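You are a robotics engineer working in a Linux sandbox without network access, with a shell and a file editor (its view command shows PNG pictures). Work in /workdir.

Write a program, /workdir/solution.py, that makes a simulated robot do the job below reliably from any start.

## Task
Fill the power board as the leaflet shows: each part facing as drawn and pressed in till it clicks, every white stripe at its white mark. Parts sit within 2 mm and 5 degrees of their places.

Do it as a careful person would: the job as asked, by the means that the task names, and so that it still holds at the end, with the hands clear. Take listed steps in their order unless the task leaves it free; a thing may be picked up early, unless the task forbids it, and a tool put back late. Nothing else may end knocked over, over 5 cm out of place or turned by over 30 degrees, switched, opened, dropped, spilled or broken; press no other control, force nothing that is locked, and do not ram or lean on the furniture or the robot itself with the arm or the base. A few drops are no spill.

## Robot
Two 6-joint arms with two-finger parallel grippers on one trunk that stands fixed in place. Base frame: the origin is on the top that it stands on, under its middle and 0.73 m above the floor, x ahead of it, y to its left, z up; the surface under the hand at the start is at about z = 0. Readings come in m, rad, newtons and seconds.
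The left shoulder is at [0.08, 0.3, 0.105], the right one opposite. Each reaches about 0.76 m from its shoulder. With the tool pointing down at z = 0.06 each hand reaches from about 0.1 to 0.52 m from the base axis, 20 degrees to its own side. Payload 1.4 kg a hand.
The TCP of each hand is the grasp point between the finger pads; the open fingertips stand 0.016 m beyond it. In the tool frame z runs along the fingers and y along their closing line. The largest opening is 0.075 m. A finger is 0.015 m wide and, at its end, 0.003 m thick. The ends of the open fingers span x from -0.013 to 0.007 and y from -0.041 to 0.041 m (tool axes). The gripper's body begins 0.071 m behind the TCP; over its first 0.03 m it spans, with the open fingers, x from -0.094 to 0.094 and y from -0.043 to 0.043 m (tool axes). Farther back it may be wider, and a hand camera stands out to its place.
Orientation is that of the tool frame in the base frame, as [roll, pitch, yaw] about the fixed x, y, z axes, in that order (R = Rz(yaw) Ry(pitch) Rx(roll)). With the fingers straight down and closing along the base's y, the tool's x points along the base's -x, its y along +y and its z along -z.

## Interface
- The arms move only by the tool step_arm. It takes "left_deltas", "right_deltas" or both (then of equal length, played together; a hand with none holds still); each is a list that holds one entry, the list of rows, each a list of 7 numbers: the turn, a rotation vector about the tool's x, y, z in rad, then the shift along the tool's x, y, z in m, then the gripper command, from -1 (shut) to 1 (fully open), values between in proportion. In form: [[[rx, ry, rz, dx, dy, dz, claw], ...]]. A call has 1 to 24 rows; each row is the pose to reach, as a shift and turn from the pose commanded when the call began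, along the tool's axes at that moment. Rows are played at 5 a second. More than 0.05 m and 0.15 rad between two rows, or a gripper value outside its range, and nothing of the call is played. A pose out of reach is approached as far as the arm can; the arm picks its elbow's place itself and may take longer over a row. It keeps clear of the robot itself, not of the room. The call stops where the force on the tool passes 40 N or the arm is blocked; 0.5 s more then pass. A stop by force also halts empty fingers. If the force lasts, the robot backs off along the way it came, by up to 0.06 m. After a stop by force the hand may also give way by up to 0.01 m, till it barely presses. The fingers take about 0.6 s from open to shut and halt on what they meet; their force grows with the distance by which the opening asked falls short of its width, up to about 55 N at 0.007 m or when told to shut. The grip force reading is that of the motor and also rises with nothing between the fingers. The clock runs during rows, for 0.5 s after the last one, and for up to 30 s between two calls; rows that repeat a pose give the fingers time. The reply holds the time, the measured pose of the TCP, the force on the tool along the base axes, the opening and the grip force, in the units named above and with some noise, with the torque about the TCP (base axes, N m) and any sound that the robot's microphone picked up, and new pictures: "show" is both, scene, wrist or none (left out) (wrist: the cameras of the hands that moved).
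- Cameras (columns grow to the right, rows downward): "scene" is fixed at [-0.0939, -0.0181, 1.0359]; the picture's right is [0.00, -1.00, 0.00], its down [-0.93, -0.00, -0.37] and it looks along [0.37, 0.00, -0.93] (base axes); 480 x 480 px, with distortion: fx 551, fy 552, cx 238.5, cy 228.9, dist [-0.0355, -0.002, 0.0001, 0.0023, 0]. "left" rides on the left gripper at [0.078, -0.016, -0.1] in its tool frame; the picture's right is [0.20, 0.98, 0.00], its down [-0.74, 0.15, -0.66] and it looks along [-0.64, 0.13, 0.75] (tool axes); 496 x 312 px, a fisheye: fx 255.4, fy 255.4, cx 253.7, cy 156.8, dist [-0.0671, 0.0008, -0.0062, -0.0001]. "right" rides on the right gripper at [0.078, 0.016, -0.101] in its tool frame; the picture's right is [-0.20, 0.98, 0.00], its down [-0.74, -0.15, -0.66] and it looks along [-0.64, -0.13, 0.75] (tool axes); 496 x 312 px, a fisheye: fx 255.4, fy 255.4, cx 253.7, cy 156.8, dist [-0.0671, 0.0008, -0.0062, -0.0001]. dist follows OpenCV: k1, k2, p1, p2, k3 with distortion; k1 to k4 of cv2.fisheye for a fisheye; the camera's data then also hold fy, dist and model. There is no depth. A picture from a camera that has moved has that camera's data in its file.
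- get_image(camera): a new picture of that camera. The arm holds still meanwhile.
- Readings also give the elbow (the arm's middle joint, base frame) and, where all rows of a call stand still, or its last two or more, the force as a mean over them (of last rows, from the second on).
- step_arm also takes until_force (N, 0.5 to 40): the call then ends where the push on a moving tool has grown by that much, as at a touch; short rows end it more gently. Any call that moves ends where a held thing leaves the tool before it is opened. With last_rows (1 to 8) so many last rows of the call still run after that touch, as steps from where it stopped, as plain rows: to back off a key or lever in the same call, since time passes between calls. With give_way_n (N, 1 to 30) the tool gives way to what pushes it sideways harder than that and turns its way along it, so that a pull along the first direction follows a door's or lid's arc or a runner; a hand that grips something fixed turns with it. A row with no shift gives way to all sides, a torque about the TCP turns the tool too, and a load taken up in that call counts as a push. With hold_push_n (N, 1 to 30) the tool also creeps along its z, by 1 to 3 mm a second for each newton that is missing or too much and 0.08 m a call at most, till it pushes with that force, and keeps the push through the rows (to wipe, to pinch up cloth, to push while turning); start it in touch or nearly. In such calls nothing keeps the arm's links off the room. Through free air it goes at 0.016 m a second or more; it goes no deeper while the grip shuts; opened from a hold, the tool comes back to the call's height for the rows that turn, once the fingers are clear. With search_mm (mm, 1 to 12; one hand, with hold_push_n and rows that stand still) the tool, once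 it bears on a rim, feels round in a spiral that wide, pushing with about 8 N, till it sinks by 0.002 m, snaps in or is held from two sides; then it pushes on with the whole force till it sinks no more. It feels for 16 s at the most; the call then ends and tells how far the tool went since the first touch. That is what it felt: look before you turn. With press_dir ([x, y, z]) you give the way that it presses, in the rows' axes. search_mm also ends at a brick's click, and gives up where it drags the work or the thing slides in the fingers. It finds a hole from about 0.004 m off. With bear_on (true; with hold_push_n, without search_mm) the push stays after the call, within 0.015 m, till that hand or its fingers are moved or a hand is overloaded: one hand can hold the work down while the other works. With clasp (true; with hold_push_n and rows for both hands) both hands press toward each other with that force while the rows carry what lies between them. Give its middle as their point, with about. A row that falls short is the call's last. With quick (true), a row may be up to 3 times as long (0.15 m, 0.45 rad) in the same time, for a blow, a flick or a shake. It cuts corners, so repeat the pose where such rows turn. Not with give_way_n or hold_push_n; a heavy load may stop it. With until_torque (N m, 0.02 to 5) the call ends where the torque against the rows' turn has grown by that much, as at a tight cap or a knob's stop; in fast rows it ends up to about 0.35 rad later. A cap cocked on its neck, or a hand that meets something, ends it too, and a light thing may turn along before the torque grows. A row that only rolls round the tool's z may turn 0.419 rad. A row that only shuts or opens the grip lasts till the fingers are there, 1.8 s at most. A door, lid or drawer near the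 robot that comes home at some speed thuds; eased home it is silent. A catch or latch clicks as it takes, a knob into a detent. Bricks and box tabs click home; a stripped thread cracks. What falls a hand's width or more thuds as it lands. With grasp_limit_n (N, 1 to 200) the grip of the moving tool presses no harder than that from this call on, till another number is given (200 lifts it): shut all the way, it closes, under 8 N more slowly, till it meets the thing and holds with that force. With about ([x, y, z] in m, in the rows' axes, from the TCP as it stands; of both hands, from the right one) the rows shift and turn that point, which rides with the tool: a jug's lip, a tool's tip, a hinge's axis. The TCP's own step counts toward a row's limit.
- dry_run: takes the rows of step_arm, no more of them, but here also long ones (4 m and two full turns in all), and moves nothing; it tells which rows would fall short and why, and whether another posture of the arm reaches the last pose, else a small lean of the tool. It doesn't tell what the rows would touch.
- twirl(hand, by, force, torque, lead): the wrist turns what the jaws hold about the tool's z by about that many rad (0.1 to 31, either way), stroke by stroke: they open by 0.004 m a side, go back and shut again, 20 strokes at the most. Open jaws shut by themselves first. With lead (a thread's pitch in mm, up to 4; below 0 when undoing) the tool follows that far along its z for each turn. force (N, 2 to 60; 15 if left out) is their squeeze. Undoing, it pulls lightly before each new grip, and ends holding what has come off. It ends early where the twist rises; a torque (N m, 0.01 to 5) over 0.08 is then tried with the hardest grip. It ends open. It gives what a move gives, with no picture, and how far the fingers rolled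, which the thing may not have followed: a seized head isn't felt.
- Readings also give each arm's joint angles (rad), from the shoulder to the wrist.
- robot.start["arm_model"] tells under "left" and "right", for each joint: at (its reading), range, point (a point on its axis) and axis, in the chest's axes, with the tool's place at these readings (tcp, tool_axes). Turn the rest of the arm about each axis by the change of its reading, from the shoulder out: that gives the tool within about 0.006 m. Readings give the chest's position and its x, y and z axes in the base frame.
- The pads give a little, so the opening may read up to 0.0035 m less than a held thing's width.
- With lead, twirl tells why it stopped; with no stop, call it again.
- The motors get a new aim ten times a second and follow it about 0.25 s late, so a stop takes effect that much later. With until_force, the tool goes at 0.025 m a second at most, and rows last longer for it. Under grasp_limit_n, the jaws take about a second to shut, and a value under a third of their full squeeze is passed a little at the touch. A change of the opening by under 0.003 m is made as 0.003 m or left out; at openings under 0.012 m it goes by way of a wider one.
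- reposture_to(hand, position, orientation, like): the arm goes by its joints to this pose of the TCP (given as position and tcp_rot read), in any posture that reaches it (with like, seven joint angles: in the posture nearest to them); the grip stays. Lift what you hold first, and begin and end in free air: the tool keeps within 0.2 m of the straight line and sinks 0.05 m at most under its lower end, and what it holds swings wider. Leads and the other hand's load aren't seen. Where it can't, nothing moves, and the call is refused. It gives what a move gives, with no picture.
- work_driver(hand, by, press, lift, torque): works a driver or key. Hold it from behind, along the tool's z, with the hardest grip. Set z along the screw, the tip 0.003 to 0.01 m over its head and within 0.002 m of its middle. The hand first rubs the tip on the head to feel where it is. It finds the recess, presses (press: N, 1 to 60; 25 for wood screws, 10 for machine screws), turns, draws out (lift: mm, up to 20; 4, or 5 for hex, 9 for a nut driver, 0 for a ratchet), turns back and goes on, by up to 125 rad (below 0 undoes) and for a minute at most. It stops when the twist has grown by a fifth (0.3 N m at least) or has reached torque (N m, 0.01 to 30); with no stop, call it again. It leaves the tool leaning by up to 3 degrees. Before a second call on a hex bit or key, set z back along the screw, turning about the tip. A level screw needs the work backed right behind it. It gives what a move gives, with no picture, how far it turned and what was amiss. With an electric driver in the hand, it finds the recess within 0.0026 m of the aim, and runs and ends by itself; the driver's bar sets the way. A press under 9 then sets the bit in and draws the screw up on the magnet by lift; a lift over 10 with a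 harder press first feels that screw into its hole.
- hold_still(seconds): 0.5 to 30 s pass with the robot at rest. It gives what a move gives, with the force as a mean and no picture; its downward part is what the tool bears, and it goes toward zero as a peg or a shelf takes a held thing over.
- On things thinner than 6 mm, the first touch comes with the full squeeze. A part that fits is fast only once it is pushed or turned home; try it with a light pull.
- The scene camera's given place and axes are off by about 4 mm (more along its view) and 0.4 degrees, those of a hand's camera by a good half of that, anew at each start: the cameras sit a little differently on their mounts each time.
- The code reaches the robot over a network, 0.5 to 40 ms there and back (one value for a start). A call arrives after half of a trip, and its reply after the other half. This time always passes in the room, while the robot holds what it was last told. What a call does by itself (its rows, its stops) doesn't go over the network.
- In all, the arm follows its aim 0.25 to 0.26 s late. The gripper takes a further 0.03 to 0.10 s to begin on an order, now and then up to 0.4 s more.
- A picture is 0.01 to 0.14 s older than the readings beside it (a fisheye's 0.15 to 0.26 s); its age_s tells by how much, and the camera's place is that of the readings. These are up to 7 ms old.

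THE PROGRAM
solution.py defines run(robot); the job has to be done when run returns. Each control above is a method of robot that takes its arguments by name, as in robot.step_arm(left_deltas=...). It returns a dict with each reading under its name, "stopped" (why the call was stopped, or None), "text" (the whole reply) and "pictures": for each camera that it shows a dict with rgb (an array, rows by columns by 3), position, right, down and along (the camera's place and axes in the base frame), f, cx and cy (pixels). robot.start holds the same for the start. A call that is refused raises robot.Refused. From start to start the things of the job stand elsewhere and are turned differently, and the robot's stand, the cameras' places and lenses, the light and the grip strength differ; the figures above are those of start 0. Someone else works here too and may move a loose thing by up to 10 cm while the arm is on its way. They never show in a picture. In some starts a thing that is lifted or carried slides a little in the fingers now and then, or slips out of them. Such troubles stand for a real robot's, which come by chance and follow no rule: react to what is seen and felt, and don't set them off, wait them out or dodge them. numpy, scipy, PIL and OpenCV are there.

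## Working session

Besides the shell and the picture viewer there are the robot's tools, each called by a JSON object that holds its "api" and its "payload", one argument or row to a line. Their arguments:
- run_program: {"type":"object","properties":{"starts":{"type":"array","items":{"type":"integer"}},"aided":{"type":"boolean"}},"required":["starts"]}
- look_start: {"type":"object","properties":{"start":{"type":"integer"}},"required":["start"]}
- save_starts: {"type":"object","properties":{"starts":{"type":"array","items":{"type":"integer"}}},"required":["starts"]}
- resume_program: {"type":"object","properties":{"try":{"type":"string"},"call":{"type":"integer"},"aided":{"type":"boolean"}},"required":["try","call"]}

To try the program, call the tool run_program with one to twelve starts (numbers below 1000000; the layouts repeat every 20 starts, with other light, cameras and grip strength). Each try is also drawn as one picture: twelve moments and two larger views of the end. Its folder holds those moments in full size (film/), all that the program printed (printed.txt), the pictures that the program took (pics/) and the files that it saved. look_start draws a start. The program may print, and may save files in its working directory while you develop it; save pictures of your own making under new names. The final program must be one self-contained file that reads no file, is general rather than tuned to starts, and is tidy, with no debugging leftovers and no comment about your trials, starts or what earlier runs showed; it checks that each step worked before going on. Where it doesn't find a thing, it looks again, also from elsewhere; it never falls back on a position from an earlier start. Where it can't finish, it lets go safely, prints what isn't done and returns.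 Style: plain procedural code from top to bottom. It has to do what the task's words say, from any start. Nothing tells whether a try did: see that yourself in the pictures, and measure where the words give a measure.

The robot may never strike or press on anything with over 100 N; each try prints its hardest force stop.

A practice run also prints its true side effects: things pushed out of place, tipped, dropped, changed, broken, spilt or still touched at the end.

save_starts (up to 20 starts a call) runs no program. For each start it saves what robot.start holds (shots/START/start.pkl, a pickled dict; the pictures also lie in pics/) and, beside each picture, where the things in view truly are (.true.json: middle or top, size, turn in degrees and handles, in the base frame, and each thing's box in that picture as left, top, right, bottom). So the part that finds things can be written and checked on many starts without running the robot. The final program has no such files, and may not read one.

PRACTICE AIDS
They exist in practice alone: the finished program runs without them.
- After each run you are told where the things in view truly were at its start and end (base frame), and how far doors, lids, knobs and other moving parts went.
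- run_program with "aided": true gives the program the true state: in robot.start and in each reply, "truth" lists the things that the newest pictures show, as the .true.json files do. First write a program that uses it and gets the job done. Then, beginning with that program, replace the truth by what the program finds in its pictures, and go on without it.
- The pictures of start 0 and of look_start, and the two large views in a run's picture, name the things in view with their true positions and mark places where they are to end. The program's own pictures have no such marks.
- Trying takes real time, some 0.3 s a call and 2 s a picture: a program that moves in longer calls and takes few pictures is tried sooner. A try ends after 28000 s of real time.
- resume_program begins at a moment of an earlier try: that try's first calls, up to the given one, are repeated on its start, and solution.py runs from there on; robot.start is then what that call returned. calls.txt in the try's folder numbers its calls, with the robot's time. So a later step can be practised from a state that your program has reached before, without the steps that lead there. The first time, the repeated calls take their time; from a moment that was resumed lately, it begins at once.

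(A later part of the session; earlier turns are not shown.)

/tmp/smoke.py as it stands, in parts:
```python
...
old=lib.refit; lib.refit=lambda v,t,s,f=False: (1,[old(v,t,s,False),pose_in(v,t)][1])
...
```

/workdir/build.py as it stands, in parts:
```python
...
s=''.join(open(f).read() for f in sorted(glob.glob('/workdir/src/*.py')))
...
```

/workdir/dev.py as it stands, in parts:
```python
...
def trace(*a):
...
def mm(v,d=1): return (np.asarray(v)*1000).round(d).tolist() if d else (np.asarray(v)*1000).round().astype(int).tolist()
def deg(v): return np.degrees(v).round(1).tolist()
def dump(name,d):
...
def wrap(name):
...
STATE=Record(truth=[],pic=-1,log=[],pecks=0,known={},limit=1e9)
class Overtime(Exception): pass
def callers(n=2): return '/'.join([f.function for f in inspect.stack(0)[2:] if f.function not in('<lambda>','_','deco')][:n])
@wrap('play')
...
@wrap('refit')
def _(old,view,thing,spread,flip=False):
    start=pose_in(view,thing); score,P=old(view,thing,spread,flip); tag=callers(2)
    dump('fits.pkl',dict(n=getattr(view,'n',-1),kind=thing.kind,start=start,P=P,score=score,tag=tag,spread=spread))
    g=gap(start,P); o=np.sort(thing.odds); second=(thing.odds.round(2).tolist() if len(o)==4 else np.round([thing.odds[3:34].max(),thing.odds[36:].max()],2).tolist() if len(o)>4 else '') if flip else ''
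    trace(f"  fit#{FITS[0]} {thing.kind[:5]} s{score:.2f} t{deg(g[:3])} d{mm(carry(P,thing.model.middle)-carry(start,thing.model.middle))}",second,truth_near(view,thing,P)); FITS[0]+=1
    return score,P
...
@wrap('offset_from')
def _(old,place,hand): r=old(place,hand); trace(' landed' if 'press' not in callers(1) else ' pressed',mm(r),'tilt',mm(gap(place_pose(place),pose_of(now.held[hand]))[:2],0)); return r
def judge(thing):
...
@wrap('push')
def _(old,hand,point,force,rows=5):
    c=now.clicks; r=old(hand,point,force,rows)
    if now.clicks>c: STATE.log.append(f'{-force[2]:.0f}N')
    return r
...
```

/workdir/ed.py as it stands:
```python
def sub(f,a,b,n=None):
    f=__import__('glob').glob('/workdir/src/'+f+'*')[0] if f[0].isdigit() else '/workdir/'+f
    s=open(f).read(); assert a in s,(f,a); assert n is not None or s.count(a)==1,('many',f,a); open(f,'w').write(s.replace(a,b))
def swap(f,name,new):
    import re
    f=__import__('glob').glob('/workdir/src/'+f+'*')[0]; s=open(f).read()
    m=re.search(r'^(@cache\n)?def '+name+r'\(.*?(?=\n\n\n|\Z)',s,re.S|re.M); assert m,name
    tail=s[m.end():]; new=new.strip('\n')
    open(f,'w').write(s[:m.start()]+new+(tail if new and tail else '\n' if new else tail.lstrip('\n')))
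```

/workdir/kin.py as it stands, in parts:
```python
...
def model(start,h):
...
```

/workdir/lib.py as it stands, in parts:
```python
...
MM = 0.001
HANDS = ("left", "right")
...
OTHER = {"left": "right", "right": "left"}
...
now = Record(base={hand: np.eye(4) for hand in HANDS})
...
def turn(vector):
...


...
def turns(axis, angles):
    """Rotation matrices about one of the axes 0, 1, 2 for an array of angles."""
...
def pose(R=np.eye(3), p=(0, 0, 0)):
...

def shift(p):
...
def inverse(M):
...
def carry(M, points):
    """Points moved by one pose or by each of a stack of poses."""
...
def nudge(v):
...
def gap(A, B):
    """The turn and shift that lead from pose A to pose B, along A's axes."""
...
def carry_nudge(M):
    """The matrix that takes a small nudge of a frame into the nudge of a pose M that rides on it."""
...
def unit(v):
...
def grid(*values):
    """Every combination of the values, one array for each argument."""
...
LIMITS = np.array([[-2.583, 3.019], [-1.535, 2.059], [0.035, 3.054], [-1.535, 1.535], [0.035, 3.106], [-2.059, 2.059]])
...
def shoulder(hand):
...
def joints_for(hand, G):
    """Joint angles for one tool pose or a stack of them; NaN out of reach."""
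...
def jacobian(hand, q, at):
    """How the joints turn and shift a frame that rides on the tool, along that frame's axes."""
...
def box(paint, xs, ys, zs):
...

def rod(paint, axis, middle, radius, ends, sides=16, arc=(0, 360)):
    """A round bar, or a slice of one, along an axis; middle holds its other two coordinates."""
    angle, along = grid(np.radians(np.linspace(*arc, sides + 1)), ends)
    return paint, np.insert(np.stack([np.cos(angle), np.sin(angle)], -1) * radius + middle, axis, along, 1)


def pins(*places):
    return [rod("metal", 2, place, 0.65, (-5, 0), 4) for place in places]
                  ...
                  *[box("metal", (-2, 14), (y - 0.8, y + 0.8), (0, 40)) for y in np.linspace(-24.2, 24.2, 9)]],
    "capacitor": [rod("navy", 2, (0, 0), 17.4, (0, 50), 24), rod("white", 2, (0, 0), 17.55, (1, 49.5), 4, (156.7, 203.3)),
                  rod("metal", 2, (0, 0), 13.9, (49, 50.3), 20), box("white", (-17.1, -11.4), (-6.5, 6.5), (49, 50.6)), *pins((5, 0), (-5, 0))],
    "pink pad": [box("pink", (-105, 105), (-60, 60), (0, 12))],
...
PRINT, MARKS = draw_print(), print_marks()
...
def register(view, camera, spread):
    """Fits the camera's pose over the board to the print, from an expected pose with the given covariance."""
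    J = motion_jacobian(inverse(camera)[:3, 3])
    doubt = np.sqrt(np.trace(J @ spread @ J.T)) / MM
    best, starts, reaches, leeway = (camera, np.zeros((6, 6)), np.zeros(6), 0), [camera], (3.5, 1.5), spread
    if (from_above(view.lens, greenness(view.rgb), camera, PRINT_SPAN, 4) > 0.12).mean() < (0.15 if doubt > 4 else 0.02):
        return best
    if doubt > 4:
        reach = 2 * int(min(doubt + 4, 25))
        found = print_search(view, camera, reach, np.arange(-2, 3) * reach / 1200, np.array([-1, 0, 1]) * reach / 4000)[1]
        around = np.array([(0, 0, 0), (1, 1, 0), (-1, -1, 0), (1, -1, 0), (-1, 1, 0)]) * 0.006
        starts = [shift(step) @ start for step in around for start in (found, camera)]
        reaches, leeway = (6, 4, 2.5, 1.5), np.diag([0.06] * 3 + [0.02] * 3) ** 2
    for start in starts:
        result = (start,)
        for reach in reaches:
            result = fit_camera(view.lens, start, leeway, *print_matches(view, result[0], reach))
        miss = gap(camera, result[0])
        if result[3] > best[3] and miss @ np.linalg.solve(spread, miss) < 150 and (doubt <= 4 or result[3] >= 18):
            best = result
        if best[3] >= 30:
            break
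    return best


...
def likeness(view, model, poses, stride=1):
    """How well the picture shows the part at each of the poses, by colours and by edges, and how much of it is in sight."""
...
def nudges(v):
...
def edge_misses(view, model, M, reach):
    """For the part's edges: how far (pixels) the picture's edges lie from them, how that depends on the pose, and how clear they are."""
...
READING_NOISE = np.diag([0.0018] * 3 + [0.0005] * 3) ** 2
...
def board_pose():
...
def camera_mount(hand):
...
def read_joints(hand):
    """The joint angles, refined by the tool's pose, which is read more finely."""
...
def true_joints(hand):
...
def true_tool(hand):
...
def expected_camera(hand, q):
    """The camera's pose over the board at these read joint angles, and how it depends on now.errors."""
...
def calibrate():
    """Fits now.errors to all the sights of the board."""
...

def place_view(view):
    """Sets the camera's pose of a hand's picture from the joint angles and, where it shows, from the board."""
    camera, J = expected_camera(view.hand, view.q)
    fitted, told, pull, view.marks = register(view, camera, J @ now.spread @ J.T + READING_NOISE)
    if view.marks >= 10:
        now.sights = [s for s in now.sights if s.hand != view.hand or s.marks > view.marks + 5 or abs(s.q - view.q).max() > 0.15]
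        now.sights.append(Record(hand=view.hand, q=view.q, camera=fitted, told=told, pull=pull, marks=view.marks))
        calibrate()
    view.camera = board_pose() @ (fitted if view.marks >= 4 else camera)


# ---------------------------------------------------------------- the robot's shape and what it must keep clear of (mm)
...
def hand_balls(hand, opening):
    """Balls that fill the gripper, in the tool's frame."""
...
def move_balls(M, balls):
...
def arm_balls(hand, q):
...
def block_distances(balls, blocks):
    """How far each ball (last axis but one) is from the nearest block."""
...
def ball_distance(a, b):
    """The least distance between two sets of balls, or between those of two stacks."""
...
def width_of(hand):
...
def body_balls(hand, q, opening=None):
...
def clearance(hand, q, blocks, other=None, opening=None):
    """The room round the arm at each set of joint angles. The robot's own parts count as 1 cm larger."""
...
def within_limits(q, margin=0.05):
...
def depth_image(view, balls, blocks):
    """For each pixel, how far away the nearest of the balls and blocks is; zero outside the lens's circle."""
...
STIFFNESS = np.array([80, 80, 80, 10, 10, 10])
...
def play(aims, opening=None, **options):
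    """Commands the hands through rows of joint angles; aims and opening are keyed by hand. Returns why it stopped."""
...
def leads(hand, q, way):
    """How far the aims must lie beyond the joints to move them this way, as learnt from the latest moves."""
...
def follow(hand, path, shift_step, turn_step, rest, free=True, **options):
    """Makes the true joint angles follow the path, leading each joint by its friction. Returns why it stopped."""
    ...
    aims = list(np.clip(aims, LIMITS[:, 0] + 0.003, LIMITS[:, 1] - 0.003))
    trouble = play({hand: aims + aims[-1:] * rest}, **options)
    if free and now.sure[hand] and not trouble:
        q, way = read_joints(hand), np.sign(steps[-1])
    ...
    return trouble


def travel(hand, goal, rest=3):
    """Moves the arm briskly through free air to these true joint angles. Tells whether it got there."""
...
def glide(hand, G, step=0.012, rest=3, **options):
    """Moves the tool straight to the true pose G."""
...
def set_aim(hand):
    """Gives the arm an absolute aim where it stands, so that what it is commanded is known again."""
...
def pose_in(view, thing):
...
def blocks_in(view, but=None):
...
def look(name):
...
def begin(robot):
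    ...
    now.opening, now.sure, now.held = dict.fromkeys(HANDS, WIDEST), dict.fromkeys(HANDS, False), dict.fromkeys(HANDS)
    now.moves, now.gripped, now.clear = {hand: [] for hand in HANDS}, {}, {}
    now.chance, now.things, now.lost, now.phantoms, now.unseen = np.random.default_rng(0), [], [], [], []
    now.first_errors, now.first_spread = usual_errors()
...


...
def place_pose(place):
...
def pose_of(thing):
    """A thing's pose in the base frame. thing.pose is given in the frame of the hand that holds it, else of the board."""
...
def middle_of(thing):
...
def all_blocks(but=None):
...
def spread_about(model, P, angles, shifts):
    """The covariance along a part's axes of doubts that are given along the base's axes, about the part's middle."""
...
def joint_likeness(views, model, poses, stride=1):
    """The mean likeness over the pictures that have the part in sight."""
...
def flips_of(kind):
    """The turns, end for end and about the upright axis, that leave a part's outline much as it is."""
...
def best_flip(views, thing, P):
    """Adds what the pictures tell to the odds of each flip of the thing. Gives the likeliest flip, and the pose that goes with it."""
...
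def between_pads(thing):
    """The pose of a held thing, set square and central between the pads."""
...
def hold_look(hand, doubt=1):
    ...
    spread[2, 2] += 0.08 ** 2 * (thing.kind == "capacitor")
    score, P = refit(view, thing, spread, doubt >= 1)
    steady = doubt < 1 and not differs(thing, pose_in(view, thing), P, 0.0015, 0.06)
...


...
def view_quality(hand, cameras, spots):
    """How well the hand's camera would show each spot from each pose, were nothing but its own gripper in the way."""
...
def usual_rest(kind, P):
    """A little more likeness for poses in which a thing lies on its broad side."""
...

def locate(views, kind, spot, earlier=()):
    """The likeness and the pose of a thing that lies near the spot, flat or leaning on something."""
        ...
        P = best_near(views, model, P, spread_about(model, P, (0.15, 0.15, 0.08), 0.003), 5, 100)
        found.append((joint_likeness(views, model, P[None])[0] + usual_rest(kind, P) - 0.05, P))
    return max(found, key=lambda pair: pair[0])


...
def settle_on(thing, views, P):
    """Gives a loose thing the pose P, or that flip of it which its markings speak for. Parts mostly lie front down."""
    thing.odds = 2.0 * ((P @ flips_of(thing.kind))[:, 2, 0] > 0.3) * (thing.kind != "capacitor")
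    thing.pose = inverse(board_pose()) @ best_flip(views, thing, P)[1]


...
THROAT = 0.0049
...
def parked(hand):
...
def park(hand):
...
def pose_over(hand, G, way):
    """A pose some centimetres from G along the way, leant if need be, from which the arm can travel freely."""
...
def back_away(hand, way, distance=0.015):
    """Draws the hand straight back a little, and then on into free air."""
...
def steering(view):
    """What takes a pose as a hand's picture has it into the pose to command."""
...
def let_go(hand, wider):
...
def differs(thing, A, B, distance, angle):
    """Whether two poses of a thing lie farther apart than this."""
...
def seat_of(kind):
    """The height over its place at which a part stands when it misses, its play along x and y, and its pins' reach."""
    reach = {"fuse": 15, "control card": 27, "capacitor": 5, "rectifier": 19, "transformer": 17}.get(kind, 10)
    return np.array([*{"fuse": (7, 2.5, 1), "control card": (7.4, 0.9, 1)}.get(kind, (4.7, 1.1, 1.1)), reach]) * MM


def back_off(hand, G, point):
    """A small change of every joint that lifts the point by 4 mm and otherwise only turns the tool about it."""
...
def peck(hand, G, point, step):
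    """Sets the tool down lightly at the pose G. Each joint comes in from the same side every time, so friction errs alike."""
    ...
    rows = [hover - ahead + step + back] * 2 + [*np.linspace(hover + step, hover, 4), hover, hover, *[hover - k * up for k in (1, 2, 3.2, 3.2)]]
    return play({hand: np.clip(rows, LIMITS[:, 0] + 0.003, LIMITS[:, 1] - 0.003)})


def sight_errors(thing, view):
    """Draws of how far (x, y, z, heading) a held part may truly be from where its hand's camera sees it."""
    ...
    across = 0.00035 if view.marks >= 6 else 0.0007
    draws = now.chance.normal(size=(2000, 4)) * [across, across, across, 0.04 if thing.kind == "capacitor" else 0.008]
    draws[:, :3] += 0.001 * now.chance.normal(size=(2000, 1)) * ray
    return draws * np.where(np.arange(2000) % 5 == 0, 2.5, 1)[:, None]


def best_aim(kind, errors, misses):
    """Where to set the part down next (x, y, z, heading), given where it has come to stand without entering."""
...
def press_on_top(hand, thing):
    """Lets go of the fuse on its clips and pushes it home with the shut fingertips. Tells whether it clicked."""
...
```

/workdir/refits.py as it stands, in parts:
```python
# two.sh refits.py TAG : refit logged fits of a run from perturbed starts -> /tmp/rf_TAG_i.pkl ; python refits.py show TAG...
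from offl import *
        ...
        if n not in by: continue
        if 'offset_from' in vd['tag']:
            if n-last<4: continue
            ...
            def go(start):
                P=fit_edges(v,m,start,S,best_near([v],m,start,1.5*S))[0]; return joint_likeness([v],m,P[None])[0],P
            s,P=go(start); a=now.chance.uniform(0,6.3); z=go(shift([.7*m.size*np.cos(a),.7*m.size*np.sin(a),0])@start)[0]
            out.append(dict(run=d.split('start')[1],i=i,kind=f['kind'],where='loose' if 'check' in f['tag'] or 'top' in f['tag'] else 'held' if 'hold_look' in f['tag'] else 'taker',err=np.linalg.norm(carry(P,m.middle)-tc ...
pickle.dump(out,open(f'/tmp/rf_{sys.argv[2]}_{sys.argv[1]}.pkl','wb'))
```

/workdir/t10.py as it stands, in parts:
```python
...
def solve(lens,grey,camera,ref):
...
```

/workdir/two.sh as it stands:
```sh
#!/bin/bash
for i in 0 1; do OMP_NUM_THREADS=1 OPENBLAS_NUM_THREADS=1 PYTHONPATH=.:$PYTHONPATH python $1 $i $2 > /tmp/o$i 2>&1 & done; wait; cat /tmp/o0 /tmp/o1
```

```bash
cd /workdir && cat > /tmp/e.py <<'E'
from ed import *
swap('05','rod','''
def rod(paint, axis, middle, radius, ends, sides=16, arc=(0, 360)):
    """A round bar, or a slice of one, along an axis; middle holds its other two coordinates. The radius may differ from end to end."""
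    angle, k = grid(np.radians(np.linspace(*arc, sides + 1)), np.arange(len(ends)))
    rim = np.stack([np.cos(angle), np.sin(angle)], -1) * np.broadcast_to(radius, len(ends))[k, None]
    return paint, np.insert(rim + middle, axis, np.array(ends)[k], 1)
''')
sub('05','''[rod("navy", 2, (0, 0), 17.4, (0, 50), 24), rod("white", 2, (0, 0), 17.55, (1, 49.5), 4, (156.7, 203.3)),
                  rod("metal", 2, (0, 0), 13.9, (49, 50.3), 20), box("white", (-17.1, -11.4), (-6.5, 6.5), (49, 50.6)), *pins((5, 0), (-5, 0))],''',
'''[rod("navy", 2, (0, 0), (17.4, 17.4, 16.4), (0, 49, 50), 24), rod("white", 2, (0, 0), 17.55, (0.5, 48.8), 4, (156.5, 203.5)),
                  rod("metal", 2, (0, 0), 14, (49, 50.4), 20), box("white", (-16.3, -11.4), (-6.7, 6.7), (49, 50.6)), *pins((5, 0), (-5, 0))],''')
swap('15','best_near','''
def best_near(views, model, start, spread, rounds=5, count=120, pull=0.004):
    """The pose round the start (covariance along the part's axes) that the pictures show best, by drawing and narrowing."""
    trust, mean, scatter = np.linalg.inv(spread), np.zeros(6), spread
    for _ in range(rounds):
        v = mean + now.chance.normal(size=(count, 6)) @ np.linalg.cholesky(scatter).T
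        v[0] = mean
        scores = sum(likeness(view, model, start @ nudges(v), 2)[0] for view in views) / len(views) - pull * ((v @ trust) * v).sum(1)
        best = v[np.argsort(-scores)[:count // 10]]
        mean, scatter = best.mean(0), 0.8 * np.cov(best.T) + 0.12 * scatter
    return start @ nudge(mean)
''')
swap('15','fit_edges','''
def fit_edges(views, model, expected, spread, fitted):
    """Sharpens a fitted pose by the part's edges in the pictures, with a pull toward the expected pose."""
    trust = np.linalg.inv(spread)
    for reach in (3, 3, 2, 2, 1.5):
        miss, J, clear = map(np.concatenate, zip(*[edge_misses(view, model, inverse(view.camera) @ fitted, reach) for view in views]))
        step = np.zeros(6)
        for _ in range(3):
            weight = clear / (1 + ((miss - J @ step) / (0.45 * reach)) ** 2) ** 2 / 0.8 ** 2
            step = np.linalg.solve(J.T * weight @ J + trust, J.T * weight @ miss + trust @ gap(fitted, expected))
        fitted = fitted @ nudge(step)
    return fitted
''')
sub('10','''[camera], (3.5, 1.5), spread''','''[camera], (3.5, 1.5) if doubt < 2.2 else (6.5, 3, 1.5), spread''')
swap('20','place_view','''
def place_view(view):
    """Sets the camera's pose of a hand's picture from the joint angles and, where it shows, from the board. An arm under strain teaches nothing."""
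    (camera, J), strained = expected_camera(view.hand, view.q), now.strained[view.hand]
    fitted, told, pull, view.marks = register(view, camera, J @ now.spread @ J.T + READING_NOISE * (9 if strained else 1))
    if view.marks >= 10 and not strained:
        now.sights = [s for s in now.sights if s.hand != view.hand or s.marks > view.marks + 5 or abs(s.q - view.q).max() > 0.15]
        now.sights.append(Record(hand=view.hand, q=view.q, camera=fitted, told=told, pull=pull, marks=view.marks))
        calibrate()
    view.camera = board_pose() @ (fitted if view.marks >= 4 else camera)
''')
sub('30','''    trouble = play({hand: aims + aims[-1:] * rest}, **options)
''','''    now.strained[hand] = not free
    trouble = play({hand: aims + aims[-1:] * rest}, **options)
''')
swap('30','push','''
def push(hand, point, force, twist=0):
    """Bears down on what the tool touches at the point with this force, by straining each joint as much as that takes. The twist turns it about the upright."""
    q, J = read_joints(hand), jacobian(hand, true_joints(hand), shift(point))
    strain = -force * J[5] / STIFFNESS
    way = np.clip(strain / 0.01, -1, 1) * [1, 1, 1, 0, 0, 0]
    aim = np.clip(q + strain + leads(hand, q, way) + np.linalg.lstsq(J, twist * np.eye(6)[2], 0.005)[0], LIMITS[:, 0] + 0.003, LIMITS[:, 1] - 0.003)
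    count = max(3, int(abs(aim - now.aim[hand]).sum() / 0.1) + 1)
    now.strained[hand] = True
    return play({hand: [*np.linspace(now.aim[hand], aim, count + 1)[1:], aim]})
''')
sub('30','''    now.moves, now.gripped, now.clear = {hand: [] for hand in HANDS}, {}, {}
''','''    now.moves, now.strained, now.gripped, now.clear = {hand: [] for hand in HANDS}, dict.fromkeys(HANDS, False), {}, {}
''')
swap('45','refit','''
def refit(views, thing, spread, flip=False):
    """The likeness and the pose of a thing near where it is expected, or farther off if it shows much better there.
    With flip, it may prove to lie the other way round."""
    for view in views:
        view.depth = depth_image(view, view.balls, blocks_in(view, thing))
    expected = pose_in(views[0], thing)
    near, far = best_near(views, thing.model, expected, 1.5 * spread, pull=0.012), best_near(views, thing.model, expected, 9 * spread, 6)
    P, spread = (far, 9 * spread) if np.diff(joint_likeness(views, thing.model, np.array([near, far])))[0] > 0.12 else (near, spread)
    if flip and len(thing.odds) > 1:
        F, P = best_flip(views, thing, P)
        thing.pose, expected, spread = thing.pose @ F, expected @ F, carry_nudge(F) @ spread @ carry_nudge(F).T
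    P = fit_edges(views, thing.model, expected, spread, P)
    return joint_likeness(views, thing.model, P[None])[0], P
''')
swap('45','hold_look','''
def hold_look(hand, doubt=1, watched=False):
    """Looks how the held thing sits in the fingers, also with the other hand's camera if that watches it. Gives the hand's own picture."""
    thing, views = now.held[hand], [look(name) for name in (hand, OTHER[hand])[:1 + watched]]
    view, views = views[0], views[:1] + [second for second in views[1:] if second.marks >= 4]
    if doubt >= 1:
        thing.pose = between_pads(thing)
    spread = spread_about(thing.model, thing.pose, (0.02, 0.07 * doubt, 0.02), (0.0025 * doubt, 0.0007, 0.0025 * doubt))
    spread[2, 2] += 0.08 ** 2 * (thing.kind == "capacitor")
    (view.score, P), view.paired = refit(views, thing, spread, doubt >= 1), len(views) > 1
    noise = doubt < 1 and not view.paired and not differs(thing, pose_in(view, thing), P, 0.0015, 0.06)
    thing.pose = thing.pose @ nudge(gap(pose_in(view, thing), P) * (0.25 if noise else 1))
    return view
''')
sub('45','score, P = refit(view, thing,','score, P = refit([view], thing,')
sub('60','score, P = refit(view, thing,','score, P = refit([view], thing,',2)
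swap('45','vantage','''
def outlooks(hand, targets, near, other):
    """Tool poses from which the camera looks at one of the targets, and at which the arm is clear of all things and of the other arm's balls."""
    count, chance, mount = len(targets), now.chance, camera_mount(hand)
    R = turns(2, np.arctan2(targets[:, 1] - shoulder(hand)[1], targets[:, 0] - shoulder(hand)[0]) + chance.uniform(-0.5, 0.5, count)) \\
        @ turns(0, chance.uniform(-0.7, 0.7, count)) @ turns(1, chance.uniform(-0.9, 0.8, count)) @ np.diag([-1, 1, -1]) @ turns(2, chance.uniform(-1.9, 1.9, count))
    G = pose(R, targets - R @ mount[:3, :3] @ unit([0, -0.3, 1]) * chance.uniform(near, 1.6 * near, (count, 1)) - R @ mount[:3, 3])
    G = G[within_limits(joints_for(hand, G), 0.1)][:count // 10]
    return G[clearance(hand, joints_for(hand, G), all_blocks(), other) > 0.025] if len(G) else G


def vantage(hand, spots, needs, earlier=(), near=0.2):
    """A tool pose from which the camera sees most of what is needed, unlike the earlier postures, and how much that is."""
    G = outlooks(hand, spots[now.chance.choice(len(spots), 4000, p=needs / needs.sum())], near, body_balls(OTHER[hand], parked(OTHER[hand])))
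    if len(G) == 0:
        return None, 0
    worth = view_quality(hand, G @ camera_mount(hand), spots) @ needs
    for before in earlier:
        worth *= 1 - 0.8 * np.exp(-((joints_for(hand, G) - before) ** 2).sum(1) / 1.2 ** 2)
    return G[worth.argmax()], worth.max()


def unhidden(eyes, points, balls, blocks):
    """For each eye and point, whether none of the balls and blocks stands between the two."""
    probes = points[:, None] + unit(eyes[:, None] - points)[:, :, None] * np.arange(0.003, 0.12, 0.009)[:, None]
    probes = np.concatenate([probes, np.full(probes.shape[:-1] + (1,), 0.001)], -1)
    return np.array([(ball_distance(some, balls) > 0) & (block_distances(some, blocks).min(1) > 0) for some in probes])


def watch(hand, thing):
    """Brings the free hand's camera to where it sees the board, and the held thing from another side than its holder. Tells whether it is there."""
    holder, tool, middle = thing.hand, true_tool(thing.hand), middle_of(thing)
    taken = [body_balls(holder, q) for q in (true_joints(holder), joints_for(holder, pose_over(holder, tool, Z))) if np.isfinite(q).all()]
    G = outlooks(hand, np.tile(middle, (8000, 1)), 0.16, np.concatenate(taken))[:150]
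    if len(G) == 0:
        return False
    cameras, points = G @ camera_mount(hand), carry(pose_of(thing), thing.model.edge[::len(thing.model.edge) // 25])
    lines, balls = cameras[:, :3, 3] - middle, np.r_[arm_balls(holder, true_joints(holder)), move_balls(tool, hand_balls(holder, width_of(holder)))]
    marks = carry(board_pose(), np.array(MARKS)[::3] * [MM, MM, 0] + 0.002 * Z)
    shown = [(view_quality(hand, cameras, spots) * unhidden(cameras[:, :3, 3], spots, balls, all_blocks())).mean(1) for spots in (points, marks)]
    across = np.linalg.norm(np.cross(unit(lines), unit((tool @ camera_mount(holder))[:3, 3] - middle)), axis=1)
    worth = shown[0] * np.sqrt(shown[1]) * across ** 2 / np.linalg.norm(lines, axis=1)
    return any(travel(hand, joints_for(hand, G[k])) for k in np.argsort(-worth)[:2])
''')
sub('47','''def locate(views''','''def sunken(model, P):
    """By how much more than 3 mm a thing at each of the poses would reach into the bench."""
    return np.maximum(-0.003 - carry(P, model.corners[model.corners[:, 2] >= 0])[..., 2].min(-1), 0)


def locate(views''')
sub('47','''+ usual_rest(kind, P) - 0.05, P))''','''+ usual_rest(kind, P) - 0.05 - 40 * sunken(model, P), P))''')
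sub('47','''    thing.odds = 2.0 * ((P @ flips_of(thing.kind))[:, 2, 0] > 0.3) * (thing.kind != "capacitor")
''','''    poses = P @ flips_of(thing.kind)
    thing.odds = 2.0 * (poses[:, 2, 0] > 0.3) * (thing.kind != "capacitor") - 2000 * sunken(thing.model, poses)
''')
sub('60','''{"fuse": 15, "control card": 27, "capacitor": 5, "rectifier": 19, "transformer": 17}.get(kind, 10)''','''{"control card": 27, "rectifier": 19}.get(kind, 16)''')
sub('60','''    return play({hand: np.clip(rows, LIMITS''','''    now.strained[hand] = True
    return play({hand: np.clip(rows, LIMITS''')
sub('60','''0.04 if thing.kind == "capacitor" else 0.008]
    draws[:, :3] += 0.001 * now''','''0.025 if thing.kind == "capacitor" else 0.008]
    draws[:, :3] += (0.0004 if view.paired else 0.001) * now''')
swap('60','offset_from','''
def offset_from(place, view):
    """How far (x, y, z, heading) a hand's picture has the held part from its place."""
    return gap(place_pose(place), pose_in(view, now.held[view.hand]))[[3, 4, 5, 2]]
''')
swap('60','press','''
def press(hand, point, stands=lambda: False, twist=0):
    """Pushes ever harder at the point till the part clicks, unless it proves under a mild push to stand on its pins.
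    A twist turns it to and fro meanwhile. Tells whether it clicked."""
    clicks, height = now.clicks, true_tool(hand)[2, 3]
    for force, turned in [(7, 0), (12, 0), (17, 0), (22, 0)] + [(22, k * twist) for k in (1, -2, 1) if twist] + [(26, 0), (30, 0), (34, 0)]:
        if push(hand, point, force, turned) or now.clicks > clicks or height - true_tool(hand)[2, 3] > 0.018 or (force == 12 and stands()):
            break
    push(hand, point, 0)
    return now.clicks > clicks
''')
swap('60','insert','''
def seek_and_press(hand, thing, place, view):
    """Sets the held part down on its place, again and again, till it enters and can be pressed home.
    Gives None where it has slid too far in the fingers, else whether it clicked."""
    (touch, play_x, play_y, _), watched, planned, clicks = seat_of(thing.kind), view.paired, thing.pose, now.clicks
    steer, errors, misses, bias = steering(view), sight_errors(thing, view), [], np.zeros(4)
    step = back_off(hand, true_tool(hand), pose_of(thing)[:3, 3])
    for tries in range(1, 9):
        aim = best_aim(thing.kind, errors, misses)
        P = steer @ place_pose(place) @ pose(turn((aim - bias)[3] * Z), (aim - bias)[:3] + (THROAT if thing.kind == "fuse" else touch) * Z)
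        if not within_limits(joints_for(hand, P @ inverse(thing.pose)), 0) or peck(hand, P @ inverse(thing.pose), P[:3, 3], step):
            break
        view = hold_look(hand, 0.5, watched)
        landed = offset_from(place, view)
        if now.clicks > clicks or view.score < 0.1:
            break
        if differs(thing, planned, thing.pose, 0.006, 0.2):
            return None
        if thing.kind == "fuse":
            if abs(landed[0]) < play_x and abs(landed[1]) < play_y and landed[2] < touch + 0.001:
                return press_on_top(hand, thing)
        elif np.hypot(*(landed - aim)[:2]) < 0.003:
            standing = max(landed[2] - 0.0009, touch - 0.0022)
            if press(hand, pose_of(thing)[:3, 3], lambda: offset_from(place, hold_look(hand, 0.5, watched))[2] > standing, 0.07 * (thing.kind == "capacitor")):
                break
        misses.append(landed)
        bias += np.clip(landed - aim, [-0.003, -0.003, 0, -0.05], [0.003, 0.003, 0, 0.05]) * max(0.9 / tries, 0.35)
        glide(hand, shift(max(touch + aim[2] + 0.005 - landed[2], 0.003) * Z) @ true_tool(hand), 0.004, 0)
        if not now.sure[hand]:
            glide(hand, shift(0.01 * Z) @ true_tool(hand), 0.004, 0)
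            set_aim(hand)
    return now.clicks > clicks


def insert(hand, thing, place, grasp):
    """Brings the held part over its place and presses it home. Gives None where it does not sit in the fingers as planned, else whether it clicked."""
    thing.pose = thing.pose @ inverse(grasp.same)
    planned, over = thing.pose, shift((seat_of(thing.kind)[0] + 0.008) * Z) @ place_pose(place)
    if not reach(hand, pose_over(hand, over @ inverse(thing.pose), Z)):
        return False
    view = hold_look(hand)
    if differs(thing, planned, thing.pose, 0.004, 0.15):
        return None
    glide(hand, steering(view) @ over @ inverse(thing.pose))
    watched = watch(OTHER[hand], thing)
    if not watched:
        park(OTHER[hand])
    view = hold_look(hand, 1, watched)
    clicked = None if differs(thing, planned, thing.pose, 0.006, 0.2) else seek_and_press(hand, thing, place, view)
    if clicked:
        if thing.hand:
            let_go(hand, 0.007)
        thing.place, thing.pose = place, inverse(board_pose()) @ place_pose(place)
    back_away(hand, Z)
    return clicked
''')
sub('dev.py','''def _(old,view,thing,spread,flip=False):
    start=pose_in(view,thing); score,P=old(view,thing,spread,flip); tag=callers(2)
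    dump('fits.pkl',dict(n=getattr(view,'n',-1),kind=thing.kind,start=start,P=P,score=score,tag=tag,spread=spread))
''','''def _(old,views,thing,spread,flip=False):
    view=views[0]; start=pose_in(view,thing); score,P=old(views,thing,spread,flip); tag=callers(2)
    dump('fits.pkl',dict(n=getattr(view,'n',-1),n2=getattr(views[-1],'n',-1),kind=thing.kind,start=start,P=P,score=score,tag=tag,spread=spread))
''')
sub('dev.py','''def _(old,place,hand): r=old(place,hand); trace(' landed' if 'press' not in callers(1) else ' pressed',mm(r),'tilt',mm(gap(place_pose(place),pose_of(now.held[hand]))[:2],0)); return r''',
'''def _(old,place,view): r=old(place,view); trace(' landed' if 'seek' in callers(1) else ' pressed',mm(r),'tilt',mm(gap(place_pose(place),pose_in(view,now.held[view.hand]))[:2],0)); return r
@wrap('watch')
def _(old,hand,thing):
    t=time.process_time(); r=old(hand,thing); c=(true_tool(hand)@camera_mount(hand))[:3,3]-middle_of(thing); o=(true_tool(thing.hand)@camera_mount(thing.hand))[:3,3]-middle_of(thing)
    trace(' watch',r,mm(c,0),'angle',deg(np.arccos(unit(c)@unit(o))),f'cpu{time.process_time()-t:.1f}')
    if not r: STATE.log.append('nowatch')
    return r''')
sub('dev.py','''def _(old,hand,point,force,rows=5):
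    c=now.clicks; r=old(hand,point,force,rows)
    if now.clicks>c: STATE.log.append(f'{-force[2]:.0f}N')''','''def _(old,hand,point,force,twist=0):
    c=now.clicks; r=old(hand,point,force,twist)
    if now.clicks>c: STATE.log.append(f'{force:.0f}N'+'t'*(twist!=0))
    if r: STATE.log.append('blk')''')
sub('dev.py',"not in('<lambda>','_','deco')","not in('<lambda>','_','deco','<listcomp>','<genexpr>')")
sub('refits.py',"P=fit_edges(v,m,start,S,best_near([v],m,start,1.5*S))[0]; return","""near,far=best_near([v],m,start,1.5*S,pull=.012),best_near([v],m,start,9*S,6); w=np.diff(joint_likeness([v],m,np.array([near,far])))[0]>.12
                P=fit_edges([v],m,start,S*(9 if w else 1),far if w else near); return""")
E
PYTHONPATH=. python /tmp/e.py; python build.py; time ./two.sh refits.py wide; PYTHONPATH=.:$PYTHONPATH python refits.py show wide; cat fake.py /tmp/smoke.py | head -70
```

```text
== wide
capa held 82 err 1.3/2.7 score 0.63/0.84 null -0.15/0.42 0#126:10 26#41:16 5#74:5 5#75:7
capa loose 48 err 1.9/3.2 score 0.81/1.06 null 0.38/1.24 26#13:5 26#15:5 5#63:5
capa taker 29 err 1.6/3.6 score 0.78/1.04 null 0.05/0.94 0#125:8
chok held 17 err 1.9/4.6 score 0.58/0.73 null -0.06/0.51 48#12:6
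chok loose 6 err 2.1/3.9 score 0.86/0.89 null 0.91/0.99
chok taker 4 err 3.2/5.2 score 0.73/0.83 null 0.77/0.86 48#14:6
cont held 70 err 1.9/5.2 score 0.46/0.85 null -0.13/0.33 26#68:6 26#76:7 26#100:5 21#73:5 27#88:9
cont loose 31 err 1.4/8.3 score 0.77/1.05 null 0.39/1.15 27#98:8 27#99:9 27#108:10 27#111:10
cont taker 19 err 1.4/11.9 score 0.40/0.70 null 0.10/0.58 27#89:11 27#92:18 27#94:14 27#102:10 27#103:11
fuse held 32 err 1.2/2.8 score 0.75/1.01 null -0.03/1.00
fuse loose 35 err 1.2/1.6 score 0.79/0.89 null 0.86/1.06
rect held 45 err 1.1/3.4 score 0.47/0.68 null 0.05/0.41 0#54:6 48#43:7
rect loose 12 err 2.5/5.0 score 0.70/0.80 null 0.58/0.80 27#2:6 48#38:5
rect taker 16 err 1.6/4.6 score 0.52/0.72 null 0.32/0.60 4#74:5
rela held 18 err 2.9/4.5 score 0.41/0.73 null -0.24/0.34 26#16:23
rela loose 6 err 2.1/4.0 score 0.70/0.80 null 0.71/0.83 26#14:5
rela taker 6 err 2.0/4.1 score 1.08/1.33 null 1.17/1.34
term held 30 err 2.3/9.8 score 0.40/0.81 null -0.11/0.72 27#32:12 27#38:5 27#46:10 27#50:9 27#52:13
term loose 19 err 1.8/3.7 score 0.57/0.93 null 0.96/1.36 0#15:6
term taker 13 err 2.2/4.2 score 0.65/0.96 null 0.83/1.27 27#35:6
tran held 12 err 1.2/2.0 score 0.58/1.09 null -0.01/0.53 48#27:6
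tran loose 8 err 1.8/2.5 score 0.48/0.61 null -0.15/0.59
tran taker 4 err 1.1/1.8 score 0.91/0.99 null 0.36/0.97
from lib import *
import pickle,json,glob
class Robot:
    class Refused(Exception): pass
    def __init__(s,n):
        st=pickle.load(open(f'/workdir/shots/{n}/start.pkl','rb')); st['truth']=json.load(open(glob.glob(f'/workdir/shots/{n}/pics/*scene*.true.json')[0]))['things']
        s.start=st; s.n=0; s.r=dict(st); s.r['stopped']=None; s.r['text']='';s.r['t']=0.
        s.G={h:pose(Rotation.from_euler('xyz',st[h+'_tcp_rot']).as_matrix(),st[h+'_position']) for h in HANDS}
    def put(s,h,G):
        s.G[h]=G; q=joints_for(h,now.base[h]@G); s.r[h+'_joint angles']=[*q[:2],0,*q[2:]]; s.r[h+'_position']=G[:3,3]; s.r[h+'_tcp_rot']=Rotation.from_matrix(G[:3,:3]).as_euler('xyz')
    def step_arm(s,**k):
        for h in HANDS:
            if h+'_deltas' in k:
                rows=np.array(k[h+'_deltas'][0]); Ms=[np.eye(4)]+[nudge(r[:6]) for r in rows]
                d=np.array([gap(a,b) for a,b in zip(Ms,Ms[1:])]); n=np.c_[np.linalg.norm(d[:,:3],axis=1),np.linalg.norm(d[:,3:],axis=1)]
                f=3 if k.get('quick') else 1
                if not (n.max(0)<[.15*f,.05*f]).all(): raise s.Refused(str(n))
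                s.put(h,s.G[h]@Ms[-1]); s.r[h+'_width']=(rows[-1][6]+1)*.0375 if rows[-1][6]>-1 else s.shut(h)
        s.r['t']+=len(rows)*.2+.5
        import inspect
        s.r['text']='heard: snap' if any(f.function in('push',) for f in inspect.stack(0)) and (n:=setattr(s,'n',s.n+1) or s.n)%3==0 else ''
        return dict(s.r)
    def shut(s,h):
        import inspect
        for f in inspect.stack():
            L=f.frame.f_locals
            if f.function=='close_on' and h==L['hand']: return float(L['grasp'].width)
        return s.r[h+'_width']
    def reposture_to(s,hand,position,orientation):
        s.put(hand,pose(Rotation.from_euler('xyz',orientation).as_matrix(),position)); s.r['t']+=1; return dict(s.r)
    def hold_still(s,seconds): return dict(s.r)
    def get_image(s,camera):
        p=dict(s.start['pictures'][camera])
        if camera!='scene': p['rgb']=p['rgb']*0+100
        return dict(pictures={camera:p},truth=s.start['truth'])
if __name__=='__main__':
    import sys,os,time
    os.makedirs('/tmp/x_start'+sys.argv[1],exist_ok=True); os.chdir('/tmp/x_start'+sys.argv[1]); os.system('rm -f *.pkl'); import solution; import lib,dev; old=lib.refit; lib.refit=lambda v,t,s,f=False: (1,[old(v,t,s,False),pose_in(v,t)][1]); r=Robot(int(sys.argv[1])); t=time.time(); solution.run(r); print('sim',r.r['t'],'cpu',time.time()-t)
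import sys,os,time
sys.path.insert(0,'/workdir')
import fake
os.makedirs('/tmp/x_start'+sys.argv[1],exist_ok=True); os.chdir('/tmp/x_start'+sys.argv[1]); os.system('rm -f *.pkl'); import solution; import lib,dev
from dev import *
old=lib.refit; lib.refit=lambda v,t,s,f=False: (1,[old(v,t,s,False),pose_in(v,t)][1])
oldf=lib.find_things
def ff(views):
    oldf(views); now.things=true_things(r.start['truth'])
lib.find_things=ff
oldl=lib.locate
lib.locate=lambda v,k,s,e=(): (1,e[0]) if len(e) and oldl(v,k,s,e) else oldl(v,k,s,e)
lib.learn_arm=lambda h:True
r=fake.Robot(int(sys.argv[1])%20); t=time.time(); solution.run(r); print('sim',r.r['t'],'cpu',time.time()-t)
real	1m20.604s
user	2m20.904s
sys	0m0.821s
```

```bash
cd /workdir && ls && wc -l src/*.py
```

```text
__pycache__
an1.py
ba.py
ba2.py
build.py
cal1.pkl
cal1.py
cal2.pkl
cal2.py
cal3.py
cal4.pkl
cam.py
carve.py
crops.py
dev.py
dev_old.py
dry.py
ed.py
exp_insert.py
fake.py
fitdev.py
fits.pkl
fv.py
inerr.py
kin.py
lib.py
mfit.py
mosaic.png
nth.py
obs.pkl
obs.py
offl.py
ortho.py
pics
pk.py
plan1.py
plot.py
refits.py
rfv.py
runs
shots
show.py
sock.py
sol_stub.py
solution.py
src
start0
t1.py
t10.py
t11.py
t12.py
t13.py
t14.py
t15.py
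t16.py
t17.py
t2.py
t3.py
t4.py
t5.py
t6.py
t7.py
t8.py
t9.py
tr.sh
truth.py
two.sh
v
   213 src/00_head.py
   124 src/05_shapes.py
   172 src/10_board.py
   152 src/15_sight.py
   141 src/20_calib.py
   155 src/25_room.py
   229 src/30_motion.py
    63 src/40_things.py
   187 src/45_looking.py
   161 src/47_finding.py
   242 src/50_grasps.py
   280 src/60_handling.py
    88 src/70_job.py
  2207 total
```

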